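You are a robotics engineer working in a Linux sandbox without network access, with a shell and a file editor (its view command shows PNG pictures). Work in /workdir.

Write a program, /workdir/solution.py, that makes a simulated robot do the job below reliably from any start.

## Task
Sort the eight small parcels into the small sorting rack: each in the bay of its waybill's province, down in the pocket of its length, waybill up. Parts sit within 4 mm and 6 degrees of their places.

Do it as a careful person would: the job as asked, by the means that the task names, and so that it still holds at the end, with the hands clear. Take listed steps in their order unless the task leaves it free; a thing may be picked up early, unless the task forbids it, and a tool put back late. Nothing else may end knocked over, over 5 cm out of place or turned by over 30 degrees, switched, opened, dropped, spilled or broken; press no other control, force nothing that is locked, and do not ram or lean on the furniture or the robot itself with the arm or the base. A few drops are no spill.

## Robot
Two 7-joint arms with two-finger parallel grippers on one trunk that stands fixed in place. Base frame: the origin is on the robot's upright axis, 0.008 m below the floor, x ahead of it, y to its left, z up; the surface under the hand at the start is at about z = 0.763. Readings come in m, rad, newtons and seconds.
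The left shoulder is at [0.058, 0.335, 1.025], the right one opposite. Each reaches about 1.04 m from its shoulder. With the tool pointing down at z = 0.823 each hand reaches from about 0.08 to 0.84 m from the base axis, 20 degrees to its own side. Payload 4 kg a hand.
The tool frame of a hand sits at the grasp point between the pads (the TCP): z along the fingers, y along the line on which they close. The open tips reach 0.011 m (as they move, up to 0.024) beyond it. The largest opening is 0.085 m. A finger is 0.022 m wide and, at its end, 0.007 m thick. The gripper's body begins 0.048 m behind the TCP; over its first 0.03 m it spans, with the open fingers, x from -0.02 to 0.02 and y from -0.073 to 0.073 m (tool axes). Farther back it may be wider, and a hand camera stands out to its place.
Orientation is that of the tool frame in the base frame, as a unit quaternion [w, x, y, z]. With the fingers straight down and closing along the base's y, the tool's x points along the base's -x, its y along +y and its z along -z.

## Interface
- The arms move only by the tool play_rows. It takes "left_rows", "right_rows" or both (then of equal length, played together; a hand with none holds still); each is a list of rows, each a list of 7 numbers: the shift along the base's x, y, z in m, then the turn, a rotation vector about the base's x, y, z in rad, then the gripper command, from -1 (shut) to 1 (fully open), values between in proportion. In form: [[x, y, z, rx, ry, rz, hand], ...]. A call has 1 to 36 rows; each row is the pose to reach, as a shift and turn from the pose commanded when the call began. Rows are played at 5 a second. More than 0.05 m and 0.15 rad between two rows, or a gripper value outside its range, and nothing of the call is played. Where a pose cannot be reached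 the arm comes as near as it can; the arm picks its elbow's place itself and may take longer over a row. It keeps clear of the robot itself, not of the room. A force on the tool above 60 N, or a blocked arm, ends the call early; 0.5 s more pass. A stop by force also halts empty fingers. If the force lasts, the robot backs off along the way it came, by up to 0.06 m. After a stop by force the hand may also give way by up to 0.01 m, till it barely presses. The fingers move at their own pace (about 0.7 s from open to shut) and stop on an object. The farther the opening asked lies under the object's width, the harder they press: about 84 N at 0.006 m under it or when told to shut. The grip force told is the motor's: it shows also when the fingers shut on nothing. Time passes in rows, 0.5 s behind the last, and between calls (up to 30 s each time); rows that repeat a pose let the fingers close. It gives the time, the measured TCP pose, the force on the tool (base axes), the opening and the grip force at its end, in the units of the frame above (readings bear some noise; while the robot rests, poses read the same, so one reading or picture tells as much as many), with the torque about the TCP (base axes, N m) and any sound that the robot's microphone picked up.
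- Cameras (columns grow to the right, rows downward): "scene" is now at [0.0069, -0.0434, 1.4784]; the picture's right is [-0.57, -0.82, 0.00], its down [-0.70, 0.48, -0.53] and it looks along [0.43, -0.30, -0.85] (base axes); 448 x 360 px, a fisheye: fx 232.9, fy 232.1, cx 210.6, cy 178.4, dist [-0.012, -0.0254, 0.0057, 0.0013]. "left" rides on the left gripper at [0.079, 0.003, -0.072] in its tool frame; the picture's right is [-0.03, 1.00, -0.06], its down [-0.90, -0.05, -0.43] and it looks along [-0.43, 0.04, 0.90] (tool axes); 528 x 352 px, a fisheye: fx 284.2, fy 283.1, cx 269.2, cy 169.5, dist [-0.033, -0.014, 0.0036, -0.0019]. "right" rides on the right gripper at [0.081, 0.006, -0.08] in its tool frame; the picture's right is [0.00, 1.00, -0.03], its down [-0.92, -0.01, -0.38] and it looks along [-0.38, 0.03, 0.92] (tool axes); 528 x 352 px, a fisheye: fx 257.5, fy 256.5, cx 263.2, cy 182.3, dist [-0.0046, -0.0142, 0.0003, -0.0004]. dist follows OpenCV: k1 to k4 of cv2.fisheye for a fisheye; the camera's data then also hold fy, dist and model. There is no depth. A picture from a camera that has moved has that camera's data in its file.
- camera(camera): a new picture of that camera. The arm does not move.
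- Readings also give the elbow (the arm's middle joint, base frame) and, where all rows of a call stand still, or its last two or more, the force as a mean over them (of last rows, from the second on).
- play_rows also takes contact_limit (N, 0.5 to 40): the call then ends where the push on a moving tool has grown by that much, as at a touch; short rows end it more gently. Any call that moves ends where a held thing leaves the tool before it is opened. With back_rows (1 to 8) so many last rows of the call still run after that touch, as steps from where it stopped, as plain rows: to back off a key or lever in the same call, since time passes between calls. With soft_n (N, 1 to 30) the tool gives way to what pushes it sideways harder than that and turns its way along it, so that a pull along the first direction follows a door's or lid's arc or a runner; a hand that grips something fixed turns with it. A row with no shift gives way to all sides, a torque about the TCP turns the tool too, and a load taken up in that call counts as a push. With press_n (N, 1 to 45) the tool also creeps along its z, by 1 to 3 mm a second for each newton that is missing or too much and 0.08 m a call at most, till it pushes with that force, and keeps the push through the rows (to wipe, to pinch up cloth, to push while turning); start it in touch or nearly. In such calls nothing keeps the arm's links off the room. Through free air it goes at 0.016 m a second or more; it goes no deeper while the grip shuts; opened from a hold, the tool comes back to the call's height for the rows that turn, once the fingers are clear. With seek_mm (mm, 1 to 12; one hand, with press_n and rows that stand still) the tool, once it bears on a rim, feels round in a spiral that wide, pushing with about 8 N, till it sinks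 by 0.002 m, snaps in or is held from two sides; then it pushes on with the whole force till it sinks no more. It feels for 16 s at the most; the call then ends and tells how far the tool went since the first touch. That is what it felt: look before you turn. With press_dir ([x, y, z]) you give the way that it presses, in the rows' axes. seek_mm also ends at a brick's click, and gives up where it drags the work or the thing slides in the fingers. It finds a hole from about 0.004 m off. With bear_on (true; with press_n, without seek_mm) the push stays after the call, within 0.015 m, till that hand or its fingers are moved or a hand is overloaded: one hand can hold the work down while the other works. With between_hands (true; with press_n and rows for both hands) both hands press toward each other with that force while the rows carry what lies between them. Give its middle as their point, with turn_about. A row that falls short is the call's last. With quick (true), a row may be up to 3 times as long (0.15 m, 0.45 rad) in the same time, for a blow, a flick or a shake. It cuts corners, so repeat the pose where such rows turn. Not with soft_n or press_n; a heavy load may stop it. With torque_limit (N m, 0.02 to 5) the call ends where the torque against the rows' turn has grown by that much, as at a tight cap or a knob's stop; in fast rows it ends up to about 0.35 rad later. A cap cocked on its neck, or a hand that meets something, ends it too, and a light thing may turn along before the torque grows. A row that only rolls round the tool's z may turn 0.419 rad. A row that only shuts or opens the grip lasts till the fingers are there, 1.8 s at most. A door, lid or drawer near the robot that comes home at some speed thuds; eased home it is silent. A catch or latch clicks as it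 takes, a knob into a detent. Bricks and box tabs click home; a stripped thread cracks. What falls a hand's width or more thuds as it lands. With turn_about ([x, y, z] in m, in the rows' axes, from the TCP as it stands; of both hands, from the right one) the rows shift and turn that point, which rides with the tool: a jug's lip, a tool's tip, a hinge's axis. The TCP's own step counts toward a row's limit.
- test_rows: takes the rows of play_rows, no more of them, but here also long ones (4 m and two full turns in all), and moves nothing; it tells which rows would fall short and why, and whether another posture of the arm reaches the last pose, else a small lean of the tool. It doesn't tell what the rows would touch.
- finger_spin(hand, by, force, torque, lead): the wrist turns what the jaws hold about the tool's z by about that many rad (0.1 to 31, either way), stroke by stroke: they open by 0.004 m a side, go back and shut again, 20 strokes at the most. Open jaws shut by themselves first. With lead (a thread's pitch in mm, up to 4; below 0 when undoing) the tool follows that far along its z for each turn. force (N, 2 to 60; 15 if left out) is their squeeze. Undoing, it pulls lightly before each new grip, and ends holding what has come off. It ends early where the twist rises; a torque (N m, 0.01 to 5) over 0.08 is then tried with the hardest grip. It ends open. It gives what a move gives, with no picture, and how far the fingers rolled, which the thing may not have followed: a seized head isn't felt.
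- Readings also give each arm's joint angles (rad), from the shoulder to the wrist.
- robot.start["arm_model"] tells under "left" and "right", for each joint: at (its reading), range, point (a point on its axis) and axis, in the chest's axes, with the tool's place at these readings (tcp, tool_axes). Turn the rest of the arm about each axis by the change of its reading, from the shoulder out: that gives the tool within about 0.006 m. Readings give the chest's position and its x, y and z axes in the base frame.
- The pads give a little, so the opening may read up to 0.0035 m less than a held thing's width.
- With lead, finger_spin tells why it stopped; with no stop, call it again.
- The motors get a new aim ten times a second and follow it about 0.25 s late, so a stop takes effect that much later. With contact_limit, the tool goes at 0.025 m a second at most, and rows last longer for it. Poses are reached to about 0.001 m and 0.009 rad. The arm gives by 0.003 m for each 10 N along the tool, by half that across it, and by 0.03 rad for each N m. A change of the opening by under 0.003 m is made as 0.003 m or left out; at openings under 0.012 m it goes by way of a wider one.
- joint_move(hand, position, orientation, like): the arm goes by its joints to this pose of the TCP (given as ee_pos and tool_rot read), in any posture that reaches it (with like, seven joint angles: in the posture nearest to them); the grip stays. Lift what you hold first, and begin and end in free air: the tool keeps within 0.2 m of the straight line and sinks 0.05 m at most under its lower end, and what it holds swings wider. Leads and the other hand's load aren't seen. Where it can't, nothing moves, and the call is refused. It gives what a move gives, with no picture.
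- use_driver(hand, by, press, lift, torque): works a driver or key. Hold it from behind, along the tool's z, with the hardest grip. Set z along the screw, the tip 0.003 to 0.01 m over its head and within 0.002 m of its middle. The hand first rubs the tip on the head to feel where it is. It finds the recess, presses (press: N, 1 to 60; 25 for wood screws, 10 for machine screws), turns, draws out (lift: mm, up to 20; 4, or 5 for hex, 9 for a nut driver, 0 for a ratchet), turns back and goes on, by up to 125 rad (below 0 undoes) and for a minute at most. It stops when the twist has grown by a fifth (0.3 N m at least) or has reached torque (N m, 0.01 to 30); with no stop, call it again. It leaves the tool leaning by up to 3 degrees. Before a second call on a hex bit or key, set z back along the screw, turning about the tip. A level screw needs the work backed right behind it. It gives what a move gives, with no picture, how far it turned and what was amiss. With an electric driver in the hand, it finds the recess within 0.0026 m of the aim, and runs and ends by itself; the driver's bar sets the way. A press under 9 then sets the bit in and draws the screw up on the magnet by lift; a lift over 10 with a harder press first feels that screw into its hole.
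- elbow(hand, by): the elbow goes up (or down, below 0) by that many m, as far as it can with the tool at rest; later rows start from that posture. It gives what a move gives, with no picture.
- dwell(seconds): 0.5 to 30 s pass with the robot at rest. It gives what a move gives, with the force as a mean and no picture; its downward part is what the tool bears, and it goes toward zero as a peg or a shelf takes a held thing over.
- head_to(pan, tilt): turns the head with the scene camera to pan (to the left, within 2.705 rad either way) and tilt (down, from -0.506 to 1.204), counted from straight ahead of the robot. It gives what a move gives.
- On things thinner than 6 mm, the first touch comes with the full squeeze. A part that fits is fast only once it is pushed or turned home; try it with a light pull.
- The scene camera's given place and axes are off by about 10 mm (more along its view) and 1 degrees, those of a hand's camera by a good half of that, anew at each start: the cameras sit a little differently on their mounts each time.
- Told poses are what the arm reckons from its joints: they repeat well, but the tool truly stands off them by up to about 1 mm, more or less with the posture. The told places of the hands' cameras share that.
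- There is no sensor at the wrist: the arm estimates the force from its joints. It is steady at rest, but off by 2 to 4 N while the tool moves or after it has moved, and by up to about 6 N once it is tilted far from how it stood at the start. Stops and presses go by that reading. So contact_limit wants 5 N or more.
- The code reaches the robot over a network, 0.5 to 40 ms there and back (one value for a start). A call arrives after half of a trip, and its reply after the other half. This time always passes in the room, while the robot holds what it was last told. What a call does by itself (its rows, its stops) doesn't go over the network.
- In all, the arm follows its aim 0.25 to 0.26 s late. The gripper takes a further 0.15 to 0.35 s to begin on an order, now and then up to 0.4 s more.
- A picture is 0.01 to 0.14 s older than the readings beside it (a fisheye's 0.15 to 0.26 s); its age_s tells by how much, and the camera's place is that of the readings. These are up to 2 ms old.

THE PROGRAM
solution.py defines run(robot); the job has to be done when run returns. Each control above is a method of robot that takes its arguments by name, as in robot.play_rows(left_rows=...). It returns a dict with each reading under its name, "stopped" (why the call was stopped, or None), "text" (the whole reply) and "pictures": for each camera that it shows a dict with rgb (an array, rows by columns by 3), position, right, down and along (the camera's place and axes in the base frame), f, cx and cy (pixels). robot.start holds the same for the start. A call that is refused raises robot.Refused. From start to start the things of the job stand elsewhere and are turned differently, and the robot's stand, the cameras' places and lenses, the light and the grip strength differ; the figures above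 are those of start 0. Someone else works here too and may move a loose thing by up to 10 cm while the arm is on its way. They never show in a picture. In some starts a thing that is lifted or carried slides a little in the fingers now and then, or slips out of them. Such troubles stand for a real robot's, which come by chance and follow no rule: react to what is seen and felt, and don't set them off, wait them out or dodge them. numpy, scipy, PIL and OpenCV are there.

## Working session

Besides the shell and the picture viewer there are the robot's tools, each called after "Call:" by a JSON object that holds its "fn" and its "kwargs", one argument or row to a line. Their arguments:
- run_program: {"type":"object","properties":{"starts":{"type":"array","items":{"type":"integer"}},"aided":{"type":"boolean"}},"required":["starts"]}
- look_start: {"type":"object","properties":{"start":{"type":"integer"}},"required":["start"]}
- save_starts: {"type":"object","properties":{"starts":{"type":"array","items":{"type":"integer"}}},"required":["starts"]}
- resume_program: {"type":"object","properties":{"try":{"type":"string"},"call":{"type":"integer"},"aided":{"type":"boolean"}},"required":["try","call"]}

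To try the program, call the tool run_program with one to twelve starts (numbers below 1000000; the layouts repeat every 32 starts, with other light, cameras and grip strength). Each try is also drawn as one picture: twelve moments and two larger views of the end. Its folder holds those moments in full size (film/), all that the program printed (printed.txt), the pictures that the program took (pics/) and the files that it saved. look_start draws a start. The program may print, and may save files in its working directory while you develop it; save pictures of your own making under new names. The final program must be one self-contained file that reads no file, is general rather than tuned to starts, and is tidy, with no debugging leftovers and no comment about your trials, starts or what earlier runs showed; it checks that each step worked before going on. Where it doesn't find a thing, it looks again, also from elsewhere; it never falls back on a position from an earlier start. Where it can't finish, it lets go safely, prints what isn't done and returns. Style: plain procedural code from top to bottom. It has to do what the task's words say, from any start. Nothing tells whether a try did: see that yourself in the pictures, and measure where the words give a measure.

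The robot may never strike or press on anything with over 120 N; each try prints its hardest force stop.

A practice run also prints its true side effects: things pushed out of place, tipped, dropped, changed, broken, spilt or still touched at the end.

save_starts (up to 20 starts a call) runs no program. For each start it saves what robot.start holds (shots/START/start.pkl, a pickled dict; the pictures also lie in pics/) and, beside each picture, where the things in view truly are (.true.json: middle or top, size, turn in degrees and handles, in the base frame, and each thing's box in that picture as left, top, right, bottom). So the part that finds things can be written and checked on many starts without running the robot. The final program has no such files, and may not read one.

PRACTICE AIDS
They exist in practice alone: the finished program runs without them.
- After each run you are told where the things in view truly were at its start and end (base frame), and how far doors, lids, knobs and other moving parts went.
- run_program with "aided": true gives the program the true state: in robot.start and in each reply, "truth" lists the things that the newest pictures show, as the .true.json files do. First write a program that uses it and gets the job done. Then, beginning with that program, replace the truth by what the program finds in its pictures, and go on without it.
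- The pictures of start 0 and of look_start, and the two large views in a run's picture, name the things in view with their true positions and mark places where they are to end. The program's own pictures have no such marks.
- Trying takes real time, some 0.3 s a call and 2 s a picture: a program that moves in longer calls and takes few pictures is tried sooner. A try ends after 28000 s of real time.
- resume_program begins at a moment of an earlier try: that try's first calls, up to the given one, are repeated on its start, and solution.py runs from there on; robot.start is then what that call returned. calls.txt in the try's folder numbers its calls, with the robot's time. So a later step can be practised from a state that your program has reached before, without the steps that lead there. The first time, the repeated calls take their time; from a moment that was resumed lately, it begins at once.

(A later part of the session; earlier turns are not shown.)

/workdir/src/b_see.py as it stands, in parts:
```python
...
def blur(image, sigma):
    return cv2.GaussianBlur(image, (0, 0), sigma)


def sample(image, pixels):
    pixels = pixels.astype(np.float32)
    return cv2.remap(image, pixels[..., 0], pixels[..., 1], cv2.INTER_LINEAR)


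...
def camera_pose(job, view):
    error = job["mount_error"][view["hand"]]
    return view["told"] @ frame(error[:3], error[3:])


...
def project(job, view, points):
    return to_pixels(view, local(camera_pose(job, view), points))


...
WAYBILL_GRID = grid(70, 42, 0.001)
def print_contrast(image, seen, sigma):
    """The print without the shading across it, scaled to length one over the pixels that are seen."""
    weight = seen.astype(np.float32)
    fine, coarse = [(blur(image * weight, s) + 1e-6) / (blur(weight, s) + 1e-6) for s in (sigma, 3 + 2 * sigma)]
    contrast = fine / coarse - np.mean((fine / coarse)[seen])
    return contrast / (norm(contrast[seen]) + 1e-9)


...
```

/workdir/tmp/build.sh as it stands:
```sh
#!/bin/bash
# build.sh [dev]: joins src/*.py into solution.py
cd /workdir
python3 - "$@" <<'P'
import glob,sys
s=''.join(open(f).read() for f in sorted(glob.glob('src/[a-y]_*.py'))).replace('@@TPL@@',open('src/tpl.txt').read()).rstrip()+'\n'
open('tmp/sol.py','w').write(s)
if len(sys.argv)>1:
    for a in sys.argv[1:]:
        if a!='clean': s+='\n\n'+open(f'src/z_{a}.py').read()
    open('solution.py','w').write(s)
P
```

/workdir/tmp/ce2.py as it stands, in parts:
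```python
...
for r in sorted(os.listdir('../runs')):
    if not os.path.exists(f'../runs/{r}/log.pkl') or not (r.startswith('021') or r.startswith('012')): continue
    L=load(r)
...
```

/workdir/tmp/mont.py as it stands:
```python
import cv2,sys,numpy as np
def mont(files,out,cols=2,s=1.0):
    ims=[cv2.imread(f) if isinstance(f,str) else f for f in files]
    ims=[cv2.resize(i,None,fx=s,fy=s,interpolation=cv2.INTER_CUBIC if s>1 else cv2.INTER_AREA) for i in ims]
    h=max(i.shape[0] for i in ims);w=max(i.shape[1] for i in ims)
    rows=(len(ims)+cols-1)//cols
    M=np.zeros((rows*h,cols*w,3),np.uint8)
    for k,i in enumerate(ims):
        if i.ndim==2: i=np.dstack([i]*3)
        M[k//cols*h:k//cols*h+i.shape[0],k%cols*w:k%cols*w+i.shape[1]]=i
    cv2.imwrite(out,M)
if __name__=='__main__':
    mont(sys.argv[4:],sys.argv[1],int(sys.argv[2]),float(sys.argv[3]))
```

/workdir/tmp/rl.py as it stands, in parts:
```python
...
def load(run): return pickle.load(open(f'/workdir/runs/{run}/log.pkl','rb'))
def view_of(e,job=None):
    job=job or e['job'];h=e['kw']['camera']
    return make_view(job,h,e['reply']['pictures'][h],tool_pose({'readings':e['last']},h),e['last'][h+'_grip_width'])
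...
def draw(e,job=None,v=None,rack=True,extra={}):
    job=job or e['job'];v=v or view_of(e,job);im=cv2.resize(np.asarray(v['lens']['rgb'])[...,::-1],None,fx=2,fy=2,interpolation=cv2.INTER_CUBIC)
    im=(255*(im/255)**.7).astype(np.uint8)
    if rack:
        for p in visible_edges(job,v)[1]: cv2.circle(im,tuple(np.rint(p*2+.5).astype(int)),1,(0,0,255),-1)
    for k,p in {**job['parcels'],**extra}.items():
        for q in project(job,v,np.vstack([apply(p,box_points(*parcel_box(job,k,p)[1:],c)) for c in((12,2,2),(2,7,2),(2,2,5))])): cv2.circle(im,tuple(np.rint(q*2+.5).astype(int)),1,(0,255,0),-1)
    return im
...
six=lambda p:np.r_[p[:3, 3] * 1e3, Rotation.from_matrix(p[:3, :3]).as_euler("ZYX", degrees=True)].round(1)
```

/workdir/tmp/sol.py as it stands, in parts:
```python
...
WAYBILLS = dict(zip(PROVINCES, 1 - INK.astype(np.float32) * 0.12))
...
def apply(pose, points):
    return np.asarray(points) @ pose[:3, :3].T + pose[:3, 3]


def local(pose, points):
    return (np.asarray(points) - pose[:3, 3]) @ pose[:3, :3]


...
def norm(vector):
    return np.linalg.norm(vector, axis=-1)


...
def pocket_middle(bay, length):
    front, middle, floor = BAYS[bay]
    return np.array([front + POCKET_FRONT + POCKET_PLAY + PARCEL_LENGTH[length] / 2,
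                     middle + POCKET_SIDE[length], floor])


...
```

View /workdir/tmp/a.png

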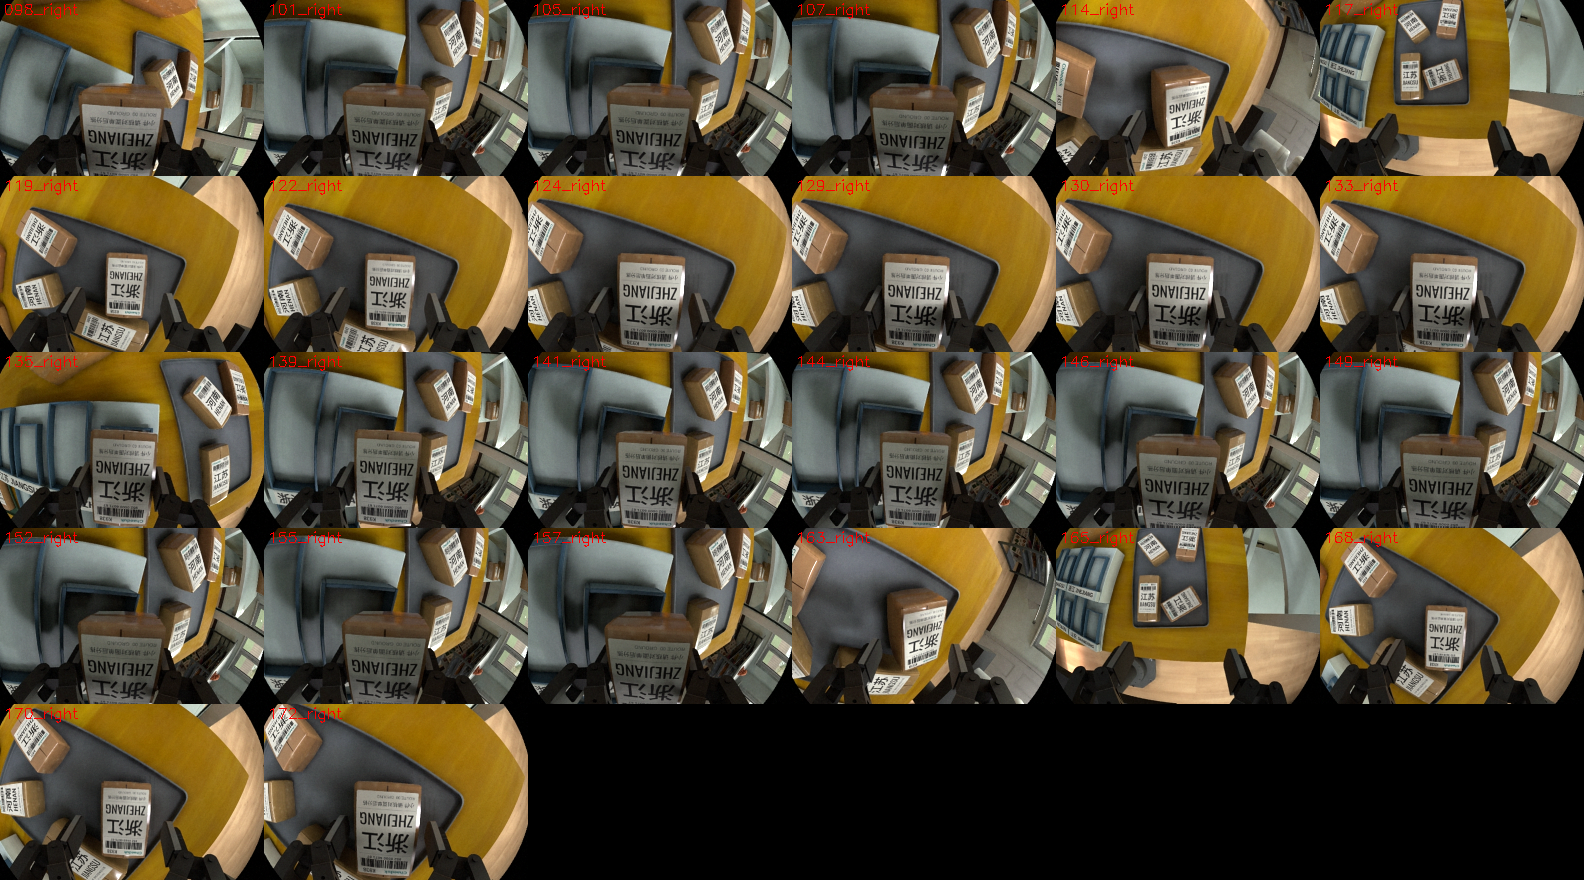

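```bash
cd /workdir && tmp/build.sh log && cat src/z_log.py | head -80; cat tmp/show.sh tmp/rl.py
```

```text
import pickle as _pickle, sys as _sys, time as _time, traceback as _tb
np.set_printoptions(suppress=True, linewidth=200, precision=2)
_LOG = []
_F = open("log.txt", "w")
_T0 = _time.time()


def _say(*a):
    print(*a, file=_F, flush=True)


class _Proxy:
    def __init__(self, robot):
        self._r, self.start, self.Refused, self.n, self.last = robot, robot.start, robot.Refused, 0, dict(robot.start)

    def __getattr__(self, name):
        def call(**kw):
            f, chain, job = _sys._getframe(1), [], None
            while f and f.f_code.co_name != "run":
                chain.append(f.f_code.co_name)
                job = f.f_locals.get("job", job)
                f = f.f_back
            chain = "<".join(c for c in chain if c not in ("play", "take_view", "<genexpr>", "_w"))
            try:
                r = getattr(self._r, name)(**kw)
            except self.Refused as e:
                _say("REFUSED", name, chain, e)
                raise
            self.n += 1
            self.last.update(r)
            entry = dict(n=self.n, name=name, kw=kw, chain=chain, reply=r, last={k: v for k, v in self.last.items() if k.startswith(("left", "right", "time"))})
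            if job is not None:
                entry["job"] = _pickle.loads(_pickle.dumps({k: v for k, v in job.items() if k not in ("robot", "readings")}))
            _LOG.append(entry)
            if name == "camera":
                _say(self.n, "PIC", kw["camera"], chain, round(_time.time() - _T0), round(_time.process_time()))
            else:
                h = "left" if "left_rows" in kw or kw.get("hand") == "left" else "right"
                nums = hand_numbers(tool_pose({"readings": r}, h))
                _say(self.n, f"{r['time_s']:.1f}", h[0], chain, np.round(nums[:3] * 1e3, 1), np.round(np.degrees(nums[3:]), 1), "F", r[h + "_force"],
                     "g", r[h + "_grip_width"], r[h + "_grip_force"], np.round(r[h + "_joint angles"], 1), "STOP " + str(r["stopped"]) if r["stopped"] else "")
            return r
        return call


def _wrap(name, show):
    f = globals()[name]

    def _w(*a, **k):
        r = f(*a, **k)
        try:
            _say("   ", name, show(r, *a))
        except Exception as e:
            _say("   ", name, "show failed", repr(e))
        return r
    globals()[name] = _w


def _six(p):
    return None if p is None else np.r_[p[:3, 3] * 1e3, Rotation.from_matrix(p[:3, :3]).as_euler("ZYX", degrees=True)].round(1)


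_D = np.array([1e3, 1e3, 1e3, 57.3, 57.3, 57.3])
_wrap("plan_next", lambda r, job: r and "grip" in r and (r["kind"], r["hand"], r["to_pocket"], round(float(r["score"]), 2), "gap", r["gap"], "grip", (r["grip"][:3, 3] * 1e3).round(), "parcel", _six(job["parcels"][r["kind"]]).round(), "pick", (hand_numbers(job["parcels"][r["kind"]] @ r["grip"]) * _D)[3:].round(), "place", (hand_numbers(r["goal"] @ r["grip"]) * _D)[3:].round()))
_wrap("fit_carton", lambda r, *a: (_six(r[1]), round(float(r[0]), 2)))
_wrap("find_waybill_side", lambda r, *a: _six(r))
_wrap("plan_push", lambda r, *a: r and (r["kind"], r["hand"], round(float(r["score"]), 2), (hand_numbers(r["start"]) * _D).round(), (r["shift"] * 1e3).round()))
_wrap("grip_parcel", lambda r, job, *a: (r, np.round(job["give"], 2)))
_wrap("fit_rack", lambda r, job, *a: (round(r[1], 2), r[2], _six(np.linalg.inv(job["rack"]) @ r[0]["rack"])[:4]))
_wrap("measure_held", lambda r, *a: None if r is None else (hand_numbers(np.linalg.inv(r)) * [1e3, 1e3, 1e3, 57.3, 57.3, 57.3]).round(1))
_wrap("note_parcels", lambda r, job, *a: [k[0][:3] + k[1][0] for k in r])
_run = run


def run(robot):
    t0 = _time.time()
    try:
        proxy = _Proxy(robot)
        _run(proxy)
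    except BaseException:
#!/bin/bash
# show.sh run first last : log lines between call numbers
awk -v a=$2 -v b=$3 '/^[0-9]/{n=$1} n>=a&&n<=b' /workdir/runs/$1/log.txt | sed -E 's/<transfer//; s/<sort_parcels//; s/<survey_rack//; s/( g [0-9.]+ [0-9.]+) \[[^]]*\]/\1/; s/; the commanded pose.*//; s/stopped in row/row/; s/ \((left|right) hand\)//; s/the force on the tool changed by as much as was asked/contact/; s/array//g; s/  +/ /g; s/\[ /[/g'"; s/'//g" | cut -c1-210
import pickle,sys,time
from sol import *
from mont import mont
np.set_printoptions(suppress=True,linewidth=200,precision=1)
ID={('short',42):'JIANGSU',('short',44):'ZHEJIANG',('short',46):'HENAN',('short',48):'SHANDONG',('long',36):'SHANDONG',('long',38):'JIANGSU',('long',40):'ZHEJIANG',('long',42):'HENAN'}
def load(run): return pickle.load(open(f'/workdir/runs/{run}/log.pkl','rb'))
def view_of(e,job=None):
    job=job or e['job'];h=e['kw']['camera']
    return make_view(job,h,e['reply']['pictures'][h],tool_pose({'readings':e['last']},h),e['last'][h+'_grip_width'])
def true_rack(L):
    for e in L:
        for t in e['reply'].get('truth') or []:
            if 'rack' in t['name']: return frame([*t['centre'][:2],t['foot_top_z'][0]],UP*np.radians(t['yaw']+90)),(t['size'][0]+t['size'][1])/.63
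def kind_of(t,k):
    ln=t['name'].split()[0];key=min([q for q in ID if q[0]==ln],key=lambda q:abs(q[1]-t['size'][2]/k*1e3));return ID[key],ln
def draw(e,job=None,v=None,rack=True,extra={}):
    job=job or e['job'];v=v or view_of(e,job);im=cv2.resize(np.asarray(v['lens']['rgb'])[...,::-1],None,fx=2,fy=2,interpolation=cv2.INTER_CUBIC)
    im=(255*(im/255)**.7).astype(np.uint8)
    if rack:
        for p in visible_edges(job,v)[1]: cv2.circle(im,tuple(np.rint(p*2+.5).astype(int)),1,(0,0,255),-1)
    for k,p in {**job['parcels'],**extra}.items():
        for q in project(job,v,np.vstack([apply(p,box_points(*parcel_box(job,k,p)[1:],c)) for c in((12,2,2),(2,7,2),(2,2,5))])): cv2.circle(im,tuple(np.rint(q*2+.5).astype(int)),1,(0,255,0),-1)
    return im
if __name__=='__main__':
    L=load(sys.argv[1]);ns=[int(a) for a in sys.argv[3:]]
    mont([draw(L[n]) for n in ns],'a.png',2 if len(ns)<=4 else 3,float(sys.argv[2])/2)
six=lambda p:np.r_[p[:3, 3] * 1e3, Rotation.from_matrix(p[:3, :3]).as_euler("ZYX", degrees=True)].round(1)
```

Call:
{"fn": "run_program", "kwargs": {
  "starts": [201,191],
  "aided": true
}}

```text
start 201: the program ran to its end; ended at 482 s after 280 calls; force stops 0; side effects: none; picture: runs/055_start201/film.png
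truly, at the start (base frame, m): long small parcel middle [0.745, -0.477, 0.782], turned 84.0 degrees; short small parcel middle [0.715, -0.376, 0.785], turned -50.0 degrees; short small parcel middle [0.548, 0.307, 0.783], turned -157.0 degrees; long small parcel middle [0.56, 0.21, 0.78], turned -91.0 degrees; short small parcel middle [0.693, 0.224, 0.786], turned -133.0 degrees; long small parcel middle [0.57, -0.385, 0.781], turned -86.0 degrees; long small parcel middle [0.68, 0.331, 0.783], turned 86.0 degrees; short small parcel middle [0.597, -0.474, 0.784], turned 12.0 degrees; small sorting rack middle [0.588, -0.068, 0.796], turned -102.0 degrees; green post tray middle [0.623, 0.272, 0.764], turned -91.0 degrees; grey post tray middle [0.658, -0.423, 0.764], turned -85.0 degrees
truly, at the end (base frame, m): long small parcel middle [0.673, -0.131, 0.84], turned 78.0 degrees; short small parcel middle [0.514, -0.006, 0.796], turned -102.0 degrees; short small parcel middle [0.676, -0.042, 0.842], turned -102.0 degrees; long small parcel middle [0.509, -0.097, 0.791], turned -102.0 degrees; short small parcel middle [0.477, -0.175, 0.797], turned -102.0 degrees; long small parcel middle [0.709, 0.038, 0.839], turned -102.0 degrees; long small parcel middle [0.547, 0.072, 0.794], turned 78.0 degrees; short small parcel middle [0.64, -0.209, 0.843], turned 78.0 degrees; green post tray middle [0.623, 0.272, 0.764], turned -91.0 degrees; grey post tray middle [0.658, -0.423, 0.764], turned -85.0 degrees
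All eight parcels are in their pockets.

start 191: the program ran to its end; ended at 439 s after 262 calls; force stops 0; side effects: none; picture: runs/055_start191/film.png
truly, at the start (base frame, m): long small parcel middle [0.509, 0.428, 0.786], turned 119.0 degrees; short small parcel middle [0.666, -0.332, 0.789], turned -76.0 degrees; short small parcel middle [0.502, -0.223, 0.787], turned -89.0 degrees; long small parcel middle [0.531, -0.306, 0.783], turned -88.0 degrees; short small parcel middle [0.509, 0.337, 0.79], turned -45.0 degrees; long small parcel middle [0.671, -0.23, 0.784], turned 88.0 degrees; long small parcel middle [0.685, 0.35, 0.787], turned -87.0 degrees; short small parcel middle [0.647, 0.446, 0.788], turned -133.0 degrees; grey post tray middle [0.586, 0.384, 0.767], turned -80.0 degrees; small sorting rack middle [0.576, 0.06, 0.8], turned -81.0 degrees
truly, at the end (base frame, m): long small parcel middle [0.677, 0.032, 0.844], turned 99.0 degrees; short small parcel middle [0.485, 0.091, 0.8], turned -81.0 degrees; short small parcel middle [0.647, 0.117, 0.845], turned -81.0 degrees; long small parcel middle [0.514, 0.006, 0.795], turned -81.0 degrees; short small parcel middle [0.512, -0.08, 0.801], turned -80.0 degrees; long small parcel middle [0.647, 0.201, 0.843], turned 100.0 degrees; long small parcel middle [0.486, 0.175, 0.798], turned -81.0 degrees; short small parcel middle [0.675, -0.052, 0.846], turned -81.0 degrees; grey post tray middle [0.586, 0.384, 0.767], turned -80.0 degrees; green post tray middle [0.61, -0.272, 0.767], turned -90.0 degrees
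All eight parcels are in their pockets.
```

```bash
cd /workdir && cp bak/clean_051.py solution.py && ls runs | tail -3
```

```text
053_start207
055_start191
055_start201
```

```bash
cd /workdir/tmp && ./show.sh 055_start201 28 120 | grep -v -E "PIC|fit_rack" | head -90; python3 - <<'E'
from rl import *
L=load('055_start191')
js=[e['job'] for e in L if 'job' in e and 'bays' in e['job']]
print('rack after survey',six(js[0]['rack']),js[0]['scale'],'end',six(js[-1]['rack']))
t="L .677 .032 .844 99;S .484 .09 .8 -81;S .648 .117 .845 -81;L .515 .005 .795 -80;S .512 -.079 .801 -81;L .647 .202 .843 100;L .486 .174 .798 -81;S .676 -.052 .846 -81"
P=[p.split() for p in t.split(';')];X=np.array([[float(v) for v in p[1:4]] for p in P])
M=np.array([pocket_middle(k,'long' if p[0]=='L' else 'short') for k,p in zip([3,0,2,1,1,2,0,3],P)])
for j in (js[0],js[-1]):
    e=(local(j['rack'],X)-j['scale']*M)[:,:2]*1e3; print(e.T, norm(e).max())
E
```

```text
28 70.9 l move<travel<look_at [543.9 -73. 915.9] [0. 20. -0.1] F [-1.0, -0.8, 2.0] g 0.0852 0.1 
30 76.3 l move<travel<look_at [601.8 -56. 951.6] [51.6 -2.8 -0. ] F [0.4, 0.3, 0.3] g 0.0852 0.1 
32 83.7 l move<travel<look_at [581.6 3. 950.5] [-63.8 28.3 0. ] F [0.2, -0.9, 0.6] g 0.0852 0.1 
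33 85.6 l move<travel<look_at [578.4 14.4 948.9] [-85.7 34.3 -0. ] F [-0.7, 0.6, 0.8] g 0.0852 0.0 
35 91.7 l move<travel<look_at [570.3 -73.7 970.1] [-148.9 -0. 0. ] F [-0.2, -0.9, 0.9] g 0.0852 0.1 
37 99.5 l move<travel<look_at [620.2 207.7 1018.9] [-31.5 17.9 -0.1] F [-0.8, -1.8, 1.4] g 0.0852 0.1 
38 101.9 l move<travel<look_at [633.1 282.3 1033.5] [-0.5 22.8 0.1] F [1.1, -2.5, 0.8] g 0.0852 0.1 
 note_parcels [SHAl, HENl, SHAs, JIAs]
40 105.5 l move<travel<park<make_room<look_at [419.3 380. 1079.2] [0. 17.5 -0.1] F [0.2, -1.3, 1.0] g 0.0852 0.0 
41 107.2 r move<travel<look_at [449.2 -441.6 1030.1] [-0.1 23.1 0.1] F [-0.1, -1.6, 1.9] g 0.0852 0.1 
 note_parcels [ZHEs, JIAl]
 plan_next ((ZHEJIANG, short), right, True, -0.06, gap, 0.008, grip, ([0., 0., -5.]), parcel, ([597., -473., 811., 102., 0., -0.]), pick, ([-78., 20., 0.]), place, ([-12., 20., 0.]))
43 113.0 r move<travel<reach_for [596.9 -473.5 875.8] [-78.1 20. -0.1] F [0.3, 0.0, 2.5] g 0.0725 0.1 
 note_parcels [ZHEs, ZHEl]
 plan_next ((ZHEJIANG, short), right, True, -0.06, gap, 0.008, grip, ([0., 0., -5.]), parcel, ([627., -478., 810., 102., 0., 0.]), pick, ([-78., 20., -0.]), place, ([-12., 20., 0.]))
45 116.4 r move<travel<reach_for [626.8 -477.9 874.5] [-78.1 20. -0.1] F [-0.3, 1.2, 1.4] g 0.0725 0.0 
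 note_parcels [ZHEs, ZHEl]
47 119.6 r move<reach_for [626.7 -478.3 842.9] [-78.3 20.2 0.4] F [1.0, -0.5, 3.8] g 0.0725 0.0 
 note_parcels [ZHEl, ZHEs]
49 123.0 r move<reach_for [626.2 -477.4 805. ] [-78.1 19.9 -0. ] F [1.2, 1.9, 1.4] g 0.0725 0.1 
 note_parcels [ZHEl]
51 129.1 r move<travel<look_at<search<reach_for [545.3 -488.2 1026.3] [0. 23. -0.2] F [0.4, -0.2, 1.7] g 0.0852 0.1 
 note_parcels [JIAl, ZHEl, HENs, ZHEs]
 plan_next ((HENAN, short), right, True, -0.04, gap, 0.008, grip, ([0., 0., -5.]), parcel, ([714., -376., 812., 39., 0., -0.]), pick, ([39., 20., -0.]), place, ([-12., 20., 0.]))
53 136.7 r move<travel<reach_for [714.2 -375.9 876.8] [39.5 20. -0.1] F [-0.4, 0.7, -0.1] g 0.0725 0.0 
 note_parcels [HENs]
55 139.9 r move<reach_for [713.9 -377.4 845.1] [39.5 20. -0.1] F [0.2, 0.8, 2.2] g 0.0725 0.0 
 note_parcels [HENs]
57 143.3 r move<reach_for [714.3 -376.4 807.1] [39.5 20. -0.1] F [1.1, -0.1, 1.1] g 0.0725 0.1 
 note_parcels [HENs]
59 145.5 r set_opening<close_to<squeeze<grip_parcel [714.7 -376.3 807.3] [39.5 20.2 0.3] F [0.0, -0.1, 1.9] g 0.0583 0.1 
60 146.6 r set_opening<squeeze<grip_parcel [714.6 -376.3 807.2] [39.5 20.2 0.5] F [0.0, -0.3, 1.8] g 0.0583 0.4 
61 147.7 r set_opening<squeeze<grip_parcel [714.6 -376.3 807.2] [39.5 20.2 0.5] F [0.0, -0.2, 1.9] g 0.058 0.1 
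62 148.8 r set_opening<squeeze<grip_parcel [714.6 -376.3 807.3] [39.5 20.2 0.3] F [-0.1, -0.1, 1.9] g 0.0556 3.1 
 measure_held [0.3 0.1 -5.3 0.4 18.9 -0. ]
65 150.7 r move<slips_when_lifted<grip_parcel [713.9 -376.4 813.7] [39.5 20.2 0.3] F [0.4, -0.2, 0.0] g 0.0556 2.8 
 measure_held [0. -0.2 -5.2 0.4 18.8 -0.1]
 grip_parcel (True, ([0.24]))
67 157.2 r move<carry [520. -25.7 883.2] [-9.5 19.9 -0.3] F [-0.3, -0.7, 0.2] g 0.0556 2.8 
68 159.1 r move<carry [513.4 -5.8 882. ] [-12.2 20.4 0.2] F [-1.0, -1.9, -0.1] g 0.0556 3.4 
 measure_held [0.1 0.1 -5.5 0.2 19.1 0.4]
70 160.6 r move<lower_into_pocket [513.1 -6.9 881.8] [-11.9 20.3 0.7] F [0.9, -0.6, 1.6] g 0.0556 3.1 
71 163.1 r move<lower_into_pocket [514.2 -6.9 840.9] [-12.4 20.3 0.7] F [-0.8, 0.8, -0.5] g 0.0556 2.9 
 measure_held [0.2 0.1 -5.3 0.1 19.3 0.4]
73 165.3 r move<lower_into_pocket [514.1 -6.6 817.6] [-12.3 20.8 0.7] F [-0.3, 0.6, 4.1] g 0.0556 2.8 
 measure_held [-0.2 0.3 -5.5 0.1 19.7 0.7]
75 167.0 r set_opening<let_go [514.2 -6.7 817.6] [-12.3 20.8 0.7] F [0.2, 0.4, 2.3] g 0.0643 0.2 
76 168.7 r move<let_go [514.7 -7.2 866.9] [-12.3 20.8 0.7] F [-0.1, -1.1, 1.8] g 0.0643 0.0 
 note_parcels [SHAl, SHAs, HENs]
 plan_next ((ZHEJIANG, short), right, True, -0.1, gap, 0.008, grip, ([0., 0., -4.]), parcel, ([627., -477., 810., 102., -0., 0.]), pick, ([-78., 29., -0.]), place, ([-12., 29., -0.]))
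78 174.8 r move<travel<reach_for [626.2 -477.1 875.4] [-78. 28.8 0.1] F [1.4, 0.9, 2.2] g 0.0725 0.1 
 note_parcels [ZHEl, ZHEs]
80 178.3 r move<reach_for [626.7 -477.7 843.1] [-78.3 28.6 -0.5] F [1.7, 1.8, 3.4] g 0.0725 0.0 
 note_parcels [ZHEl, ZHEs]
82 182.0 r move<reach_for [627.1 -477.2 805.1] [-78. 28.8 0.1] F [0.7, -0.4, 2.1] g 0.0725 0.1 
 note_parcels [ZHEl, ZHEs]
84 184.3 r set_opening<close_to<squeeze<grip_parcel [627.2 -477.6 804.9] [-78.1 28.5 0.3] F [-0.6, -0.6, 3.6] g 0.0583 0.1 
85 185.4 r set_opening<squeeze<grip_parcel [627.2 -477.6 804.9] [-78.1 28.5 0.3] F [-0.4, -1.1, 3.6] g 0.0556 1.7 
87 187.0 r set_opening<close_to<squeeze<grip_parcel [627.2 -477.6 804.9] [-78.1 28.5 0.3] F [-0.3, -1.2, 3.4] g 0.0628 0.1 
88 188.5 r set_opening<close_to<squeeze<grip_parcel [627.2 -477.6 804.9] [-78.1 28.5 0.3] F [-0.3, -1.2, 3.4] g 0.0576 0.1 
89 189.6 r set_opening<squeeze<grip_parcel [627.2 -477.5 805. ] [-78.1 28.5 0.3] F [0.0, -1.2, 3.5] g 0.0556 5.3 
 measure_held None
92 191.9 r move<slips_when_lifted<grip_parcel [626.5 -477.6 811.7] [-78.1 28.5 0.3] F [1.6, 2.5, -0.8] g 0.0556 5.6 
 measure_held None
 grip_parcel (True, ([0.24, 0.19, 0.3 ]))
94 198.2 r move<carry [639.2 -222.3 900.7] [-14.7 28.7 -0.2] F [0.2, 0.9, -0.9] g 0.0556 5.6 
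95 199.3 r move<carry [639.5 -211.6 900.6] [-12.1 29.2 0.3] F [0.2, 0.0, 0.3] g 0.0556 5.6 
 measure_held [-0.6 0.3 -4. 179.6 29.9 1.1]
97 204.3 r move<lower_into_pocket [640.1 -214.8 901. ] [7.8 16.8 -36.5] F [0.0, 1.0, 0.4] g 0.0556 5.6 
98 205.6 r move<lower_into_pocket [639.5 -214.7 893. ] [7.9 16.7 -36.6] F [-0.1, -0.3, 1.2] g 0.0556 6.1 
 measure_held [-0.9 -0.2 -4.1 179.8 29.2 0.7]
100 207.4 r move<lower_into_pocket [641.1 -214.1 878.1] [7.9 16.1 -36.9] F [-0.3, 2.1, 5.1] g 0.0556 5.9 STOP row 2: contact
 measure_held [0.5 -0.3 -5.2 179.9 33.9 -0.5]
102 209.5 r move<lower_into_pocket [639.1 -214.9 899.7] [10.7 20. -39.4] F [1.4, 2.0, 0.8] g 0.0556 5.7 
103 210.7 r move<lower_into_pocket [640.7 -214.7 892.5] [10.9 19.9 -38.9] F [1.4, 0.4, 0.6] g 0.0556 6.0 
 measure_held [0.4 -0.4 -5.5 179.5 35. 0.1]
105 212.8 r move<lower_into_pocket [639.4 -214.3 871.3] [11.4 21.3 -39. ] F [-0.1, 0.4, 4.2] g 0.0556 5.1 STOP row 3: contact
 measure_held [-0.7 -0.5 -5.3 179.7 30.5 0.2]
107 214.7 r set_opening<let_go [639.4 -214.3 871.3] [11.3 21.3 -39. ] F [0.0, 0.4, 3.7] g 0.0653 0.2 
108 216.4 r move<let_go [641.8 -185.5 912.2] [11.3 21.3 -39. ] F [0.2, -1.1, 1.1] g 0.0653 0.1 
 note_parcels [ZHEl]
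110 219.6 r move<travel<look_at<search [557.3 -221.1 1025.8] [0.3 23.1 0. ] F [-0.8, -0.1, 0.8] g 0.0852 0.0 
 note_parcels [SHAl, SHAs, JIAl, ZHEl, HENs, ZHEs]
 plan_next ((ZHEJIANG, short), right, True, -0.46, gap, 0.008, grip, ([0., 0., 5.]), parcel, ([638., -212., 876., 168., -0., 30.]), pick, ([-2., 17., -31.]), place, ([-12., 20., 0.]))
112 226.1 r move<travel<reach_for [645.5 -174.5 941.9] [-2.4 16.9 -31.3] F [-1.0, 0.9, 2.7] g 0.0725 0.1 
 note_parcels [JIAl, ZHEl, ZHEs]
114 229.7 r move<reach_for [642.8 -190.7 912.9] [-2.1 17.1 -30.9] F [0.7, 1.6, 2.8] g 0.0725 0.1 
 note_parcels [JIAl, ZHEl, ZHEs]
116 233.6 r move<reach_for [639.2 -208.5 879.7] [-2.2 17. -30.4] F [0.9, 1.7, 2.3] g 0.0725 0.0 
 note_parcels [JIAl, ZHEl, ZHEs]
rack after survey [575.3  60.3 760.6   9.2   0.    0. ] 1.0738289961003418 end [575.9  60.  760.8   9.3   0.    0. ]
[[-1.2  0.2 -0.1  1.   0.6 -3.5 -0.5  0.4]
 [ 0.  -0.2  0.1 -0.6  0.7  0.4 -1.4  1. ]] 3.515324543725855
[[-1.8 -0.4 -0.6  0.4 -0.  -4.  -0.9 -0.3]
 [ 0.3  0.2  0.3 -0.2  1.1  0.6 -1.   1.3]] 4.001739793999406
```

```bash
cd /workdir/tmp && grep -n "def align_waybill" -A75 ../src/b_see.py; python3 - <<'E'
from rl import *
L=load('055_start201')
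kind=('ZHEJIANG','short')
ims=[]
for n in (50,81,83,90):
    e=[x for x in L if x.get('n')==n][0]
    job=e['job']; v=view_of(e)
    pose=job['parcels'].get(kind) if kind in job['parcels'] else pose
    p,m,s=align_waybill(job,v,pose,kind[0],0.3,0.03)
    p2,m2,_=align_waybill(job,v,pose,kind[0])
    print(n,six(np.linalg.inv(pose)@p),round(m,2),'| level',six(np.linalg.inv(pose)@p2),round(m2,2))
    ims.append(draw(e,rack=False))
mont(ims,'a.png',2,0.7)
E
```

```text
221:def align_waybill(job, view, pose, province, lean=1e-5, stretch=1e-5, sigmas=(2.0, 1.2, 0.7)):
222-    """Refine a waybill's pose on its print, as far as it may lean and stretch; gives pose, match and stretch."""
223-    camera = camera_pose(job, view)[:3, 3]
224-    grey = blur(view["grey"], 0.0004 * view["lens"]["f"] / max(norm(camera - pose[:3, 3]), 0.05))
225-    stiffness = (0.005 / np.array([0.01, 0.01, 0.01, lean, lean, 0.2, stretch])) ** 2
226-    total, match = np.zeros(7), 0.0
227-    for sigma in sigmas:
228-        for _ in range(8):
229-            points = job["scale"] * WAYBILL_GRID * [1, 1 + total[6], 1]
230-            pixels, rays = project(job, view, apply(pose, points)), points - local(pose, camera)
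231-            seen = np.pad(sample(view["clear"], pixels)[1:-1, 1:-1] > 0.99, 1)
232-            if seen[22:58].mean() < 0.4 or rays[0, 0, 2] > -0.02:
233-                return pose, 0.0, 0.0
234-            wanted, shown = [print_contrast(image, seen, sigma) for image in (WAYBILLS[province], sample(grey, pixels))]
235-            match = float(shown[seen] @ wanted[seen])
236-            slope = np.dstack(np.gradient(wanted, -0.001 * job["scale"]))
237-            slope = np.dstack([slope, -(slope * rays[..., :2]).sum(2) / rays[..., 2]])
238-            inner = cv2.erode(seen.astype(np.uint8), None) > 0
239-            slopes = np.dstack([slope, np.cross(points, slope), slope[..., 1] * points[..., 1]])[inner]
240-            step = np.linalg.solve(slopes.T @ slopes + np.diag(stiffness),
241-                                   slopes.T @ (wanted - shown / max(match, 0.5))[inner] - stiffness * total)
242-            total += step
243-            pose = pose @ frame(step[:3], step[3:6])
244-            if norm(slopes @ step) < 0.01 * sigma:
245-                break
246-    return pose, match, total[6]
247-
248-
249-def paper_and_ink(rgb):
250-    """From a picture at 1 mm a pixel: where it is white and where it has fine dark strokes, at 2 mm a pixel."""
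251-    paper = cv2.morphologyEx(rgb, cv2.MORPH_CLOSE, cv2.getStructuringElement(cv2.MORPH_ELLIPSE, (13, 13)))
252-    layers = np.sqrt(paper[..., 2]), ((paper - rgb) / np.sqrt(paper + 10))[..., 0]
253-    return [blur(cv2.resize(layer, None, fx=0.5, fy=0.5, interpolation=cv2.INTER_AREA), 0.8) for layer in layers]
254-
255-
256-def spot_waybills(job, view, plane, size=320):
257-    """Rough poses of what looks like a waybill in a square of this plane, size steps of 2 mm wide."""
258-    pixels = project(job, view, apply(plane, grid(2 * size, 2 * size, 0.001 * job["scale"])))
259-    layers = paper_and_ink(sample(view["rgb"], pixels))
260-    waybill = np.pad(100 * np.mean(list(WAYBILLS.values()), 0), 1, "edge")
261-    paper, ink = paper_and_ink(np.dstack([np.pad(waybill, 5, constant_values=card) for card in (80, 60, 30)]))
262-    places = grid(size, size, 0.002 * job["scale"])
263-    peaks = []
264-    for degrees in range(0, 360, 8):
265-        turn = cv2.getRotationMatrix2D(((size - 1) / 2,) * 2, -degrees, 1)
266-        white, strokes = [cv2.warpAffine(layer, turn, (size, size)) for layer in layers]
267-        score = (0.3 * cv2.matchTemplate(white, paper, cv2.TM_CCOEFF_NORMED)
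268-                 + 0.7 * cv2.matchTemplate(strokes[2:-2, 2:-2], ink[2:-2, 2:-2], cv2.TM_CCOEFF_NORMED))
269-        for line, column in np.argwhere((score > 0.5) & (score == cv2.dilate(score, np.ones((15, 15))))):
270-            window = np.s_[line:line + paper.shape[0], column:column + paper.shape[1]]
271-            if strokes[window].std() > 0.3:
272-                pose = plane @ frame(turn=UP * np.radians(degrees)) @ frame(places[window].mean((0, 1)))
273-                peaks.append((score[line, column], pose))
274-    spots = []
275-    for _, pose in sorted(peaks, key=lambda peak: -peak[0]):
276-        if all(norm(pose[:3, 3] - other[:3, 3]) > 0.02 for other in spots):
277-            spots.append(pose)
278-    return spots[:14]
279-
280-
281-def read_waybill(job, view, spot):
282-    """Try every province both ways round on a spot; gives province and pose, both None if none stands out."""
283-    trials = [align_waybill(job, view, spot @ way_round, province, 0.1, sigmas=(2.0,))
284-              for province in PROVINCES for way_round in BOTH_WAYS_ROUND]
285-    pose, match, _ = max(trials, key=lambda trial: trial[1])
286-    if match < 0.6:
287-        return None, None
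288-    trials = sorted([(*align_waybill(job, view, pose, province, 0.3, sigmas=(1.2, 0.8)), province)
289-                     for province in PROVINCES], key=lambda trial: -trial[1])
290-    pose, match, _, province = trials[0]
291-    if match < 0.72 or match - trials[1][1] < 0.06:
292-        return None, None
293-    # A waybill looks much the same when it leans to the opposite side of the line of sight.
294-    opposite = moved(pose @ BOTH_WAYS_ROUND[1], turn=np.pi * unit(offset(camera_pose(job, view), pose)[0]))
295-    opposite, opposite_match, _ = align_waybill(job, view, opposite, province, 0.3, sigmas=(1.2, 0.8))
296-    level = max(pose, opposite, key=lambda pose: pose[2, 2])
50 [  0.6   1.7   0.    3.4 -14.3  30.4] 0.58 | level [ 0.2  0.4  0.1  0.  -0.   0. ] 0.98
81 [ 0.3 -0.1 -0.7  0.2 -0.5  0.2] 0.96 | level [ 0.2 -0.1 -0.4  0.2 -0.   0. ] 0.96
83 [-1.2  1.4  5.9  2.4 -7.5 36.2] 0.54 | level [-0.1  0.  -0.1 -0.1  0.   0. ] 0.98
90 [-1.4  1.2  6.1  2.6 -8.3 35.3] 0.59 | level [-0.  -0.6 -0.4 -0.  -0.   0. ] 0.95
```

View /workdir/tmp/a.png

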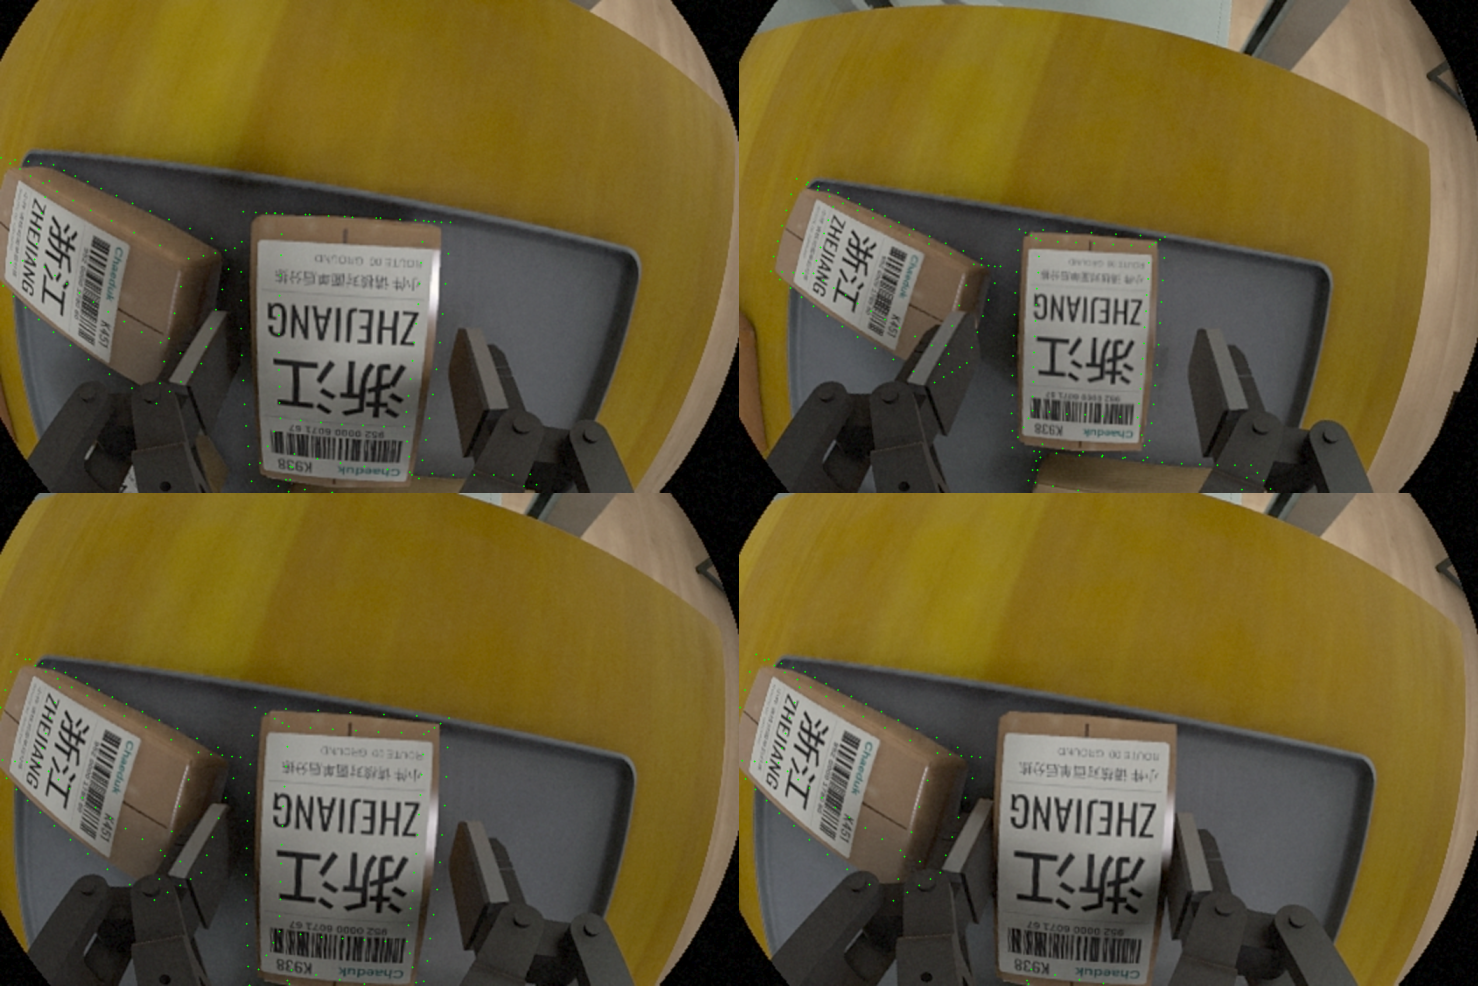

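```bash
cd /workdir/tmp && grep -n "def print_contrast" -B6 -A14 ../src/b_see.py; sed -n 296,305p ../src/b_see.py; grep -n "print_contrast" ../src/*.py; ls ../runs/*/log.pkl | wc -l; ls -d ../runs/04[4-9]*/log.pkl ../runs/05*/log.pkl | tr '\n' ' ' | sed 's/..\/runs\///g; s/\/log.pkl//g'; python3 - <<'E'
from rl import *
L=load('055_start201')
kind=('ZHEJIANG','short')
ims=[]
for n in (50,81,83,90):
    e=[x for x in L if x.get('n')==n][0]
    job=e['job']; v=view_of(e)
    pose=job['parcels'].get(kind) if kind in job['parcels'] else pose
    for sg in ((2.0,),(1.2,),(0.7,),(1.2,0.7)):
        p,m,s=align_waybill(job,v,pose,kind[0],0.3,0.03,sg)
        print(n,sg,six(np.linalg.inv(pose)@p),round(m,2))
    camera = camera_pose(job, v)[:3, 3]
    grey = blur(v["grey"], 0.0004 * v["lens"]["f"] / max(norm(camera - pose[:3, 3]), 0.05))
    px=project(job,v,apply(pose,job['scale']*WAYBILL_GRID)); seen=np.pad(sample(v["clear"], px)[1:-1, 1:-1] > 0.99, 1)
    g=sample(grey,px)
    row=[g/g.max()*255]+[128+print_contrast(i,seen,s)*2500 for s in (2.0,0.7) for i in (g,WAYBILLS[kind[0]])]
    ims.append(np.hstack(row))
cv2.imwrite('a.png',cv2.resize(np.clip(np.vstack([np.hstack(ims[:2]),np.hstack(ims[2:])]),0,255).astype(np.uint8),None,fx=3.5,fy=3.5,interpolation=cv2.INTER_NEAREST))
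E
```

```text
207-
208-# ---------------------------------------------------------------- the waybills
209-
210-WAYBILL_GRID = grid(70, 42, 0.001)
211-
212-
213:def print_contrast(image, seen, sigma):
214-    """The print without the shading across it, scaled to length one over the pixels that are seen."""
215-    weight = seen.astype(np.float32)
216-    fine, coarse = [(blur(image * weight, s) + 1e-6) / (blur(weight, s) + 1e-6) for s in (sigma, 3 + 2 * sigma)]
217-    contrast = fine / coarse - np.mean((fine / coarse)[seen])
218-    return contrast / (norm(contrast[seen]) + 1e-9)
219-
220-
221-def align_waybill(job, view, pose, province, lean=1e-5, stretch=1e-5, sigmas=(2.0, 1.2, 0.7)):
222-    """Refine a waybill's pose on its print, as far as it may lean and stretch; gives pose, match and stretch."""
223-    camera = camera_pose(job, view)[:3, 3]
224-    grey = blur(view["grey"], 0.0004 * view["lens"]["f"] / max(norm(camera - pose[:3, 3]), 0.05))
225-    stiffness = (0.005 / np.array([0.01, 0.01, 0.01, lean, lean, 0.2, stretch])) ** 2
226-    total, match = np.zeros(7), 0.0
227-    for sigma in sigmas:
    level = max(pose, opposite, key=lambda pose: pose[2, 2])
    level, level_match, _ = align_waybill(job, view, frame(level[:3, 3], UP * heading(level)), province, sigmas=(0.8,))
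    if 1 - opposite_match < 0.9 * (1 - match):
        pose, match = opposite, opposite_match
    return province, level if pose[2, 2] > 0.9992 or 1 - level_match < 1.08 * (1 - match) else pose


def length_evidence(job, view, pose):
    """For each end, the share of the top that a long parcel would have there which does show as cardboard."""
    def patch(distance, rows):
../src/b_see.py:213:def print_contrast(image, seen, sigma):
../src/b_see.py:234:            wanted, shown = [print_contrast(image, seen, sigma) for image in (WAYBILLS[province], sample(grey, pixels))]
124
044_start129 044_start137 044_start17 044_start2 044_start23 044_start30 045_start140 045_start141 045_start142 045_start143 045_start144 045_start145 045_start146 045_start147 045_start148 045_start149 045_start150 045_start151 046_start152 046_start153 046_start154 046_start155 046_start156 046_start157 046_start158 046_start159 046_start160 046_start161 046_start162 046_start163 048_start164 048_start168 049_start128 049_start143 049_start147 049_start149 049_start163 049_start168 050_start143 050_start146 050_start163 050_start164 055_start191 055_start201 50 (2.0,) [  0.6   1.3   0.    4.1 -13.   29. ] 0.72
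50 (1.2,) [ 1.   0.3 -1.7  0.9 -4.2  2.8] 0.95
50 (0.7,) [ 0.5  0.4 -0.6  0.2 -1.2  0.5] 0.98
50 (1.2, 0.7) [ 0.5  0.4 -0.6  0.2 -1.2  0.5] 0.97
81 (2.0,) [ 0.4 -0.2 -1.2  0.2 -0.9 -0.7] 0.98
81 (1.2,) [ 0.4 -0.2 -1.   0.2 -1.1 -0.4] 0.97
81 (0.7,) [ 0.3 -0.1 -0.6  0.2 -0.5  0.3] 0.96
81 (1.2, 0.7) [ 0.3 -0.1 -0.7  0.2 -0.5  0.2] 0.96
83 (2.0,) [-2.   0.6 12.3  4.8 -6.3 48.9] 0.62
83 (1.2,) [-0.1  0.   0.   0.3  1.1  2.1] 0.95
83 (0.7,) [-0.   0.  -0.2 -0.   0.2  0.6] 0.98
83 (1.2, 0.7) [-0.1  0.  -0.2 -0.   0.2  0.6] 0.98
90 (2.0,) [ -2.5   0.5  14.5  -1.1 -11.5  52.8] 0.63
90 (1.2,) [ 0.  -0.5 -0.4  0.9 -1.9  5.2] 0.9
90 (0.7,) [-0.1 -0.5 -0.3  0.1 -0.2  0.6] 0.95
90 (1.2, 0.7) [-0.1 -0.5 -0.3  0.1 -0.2  0.6] 0.95
```

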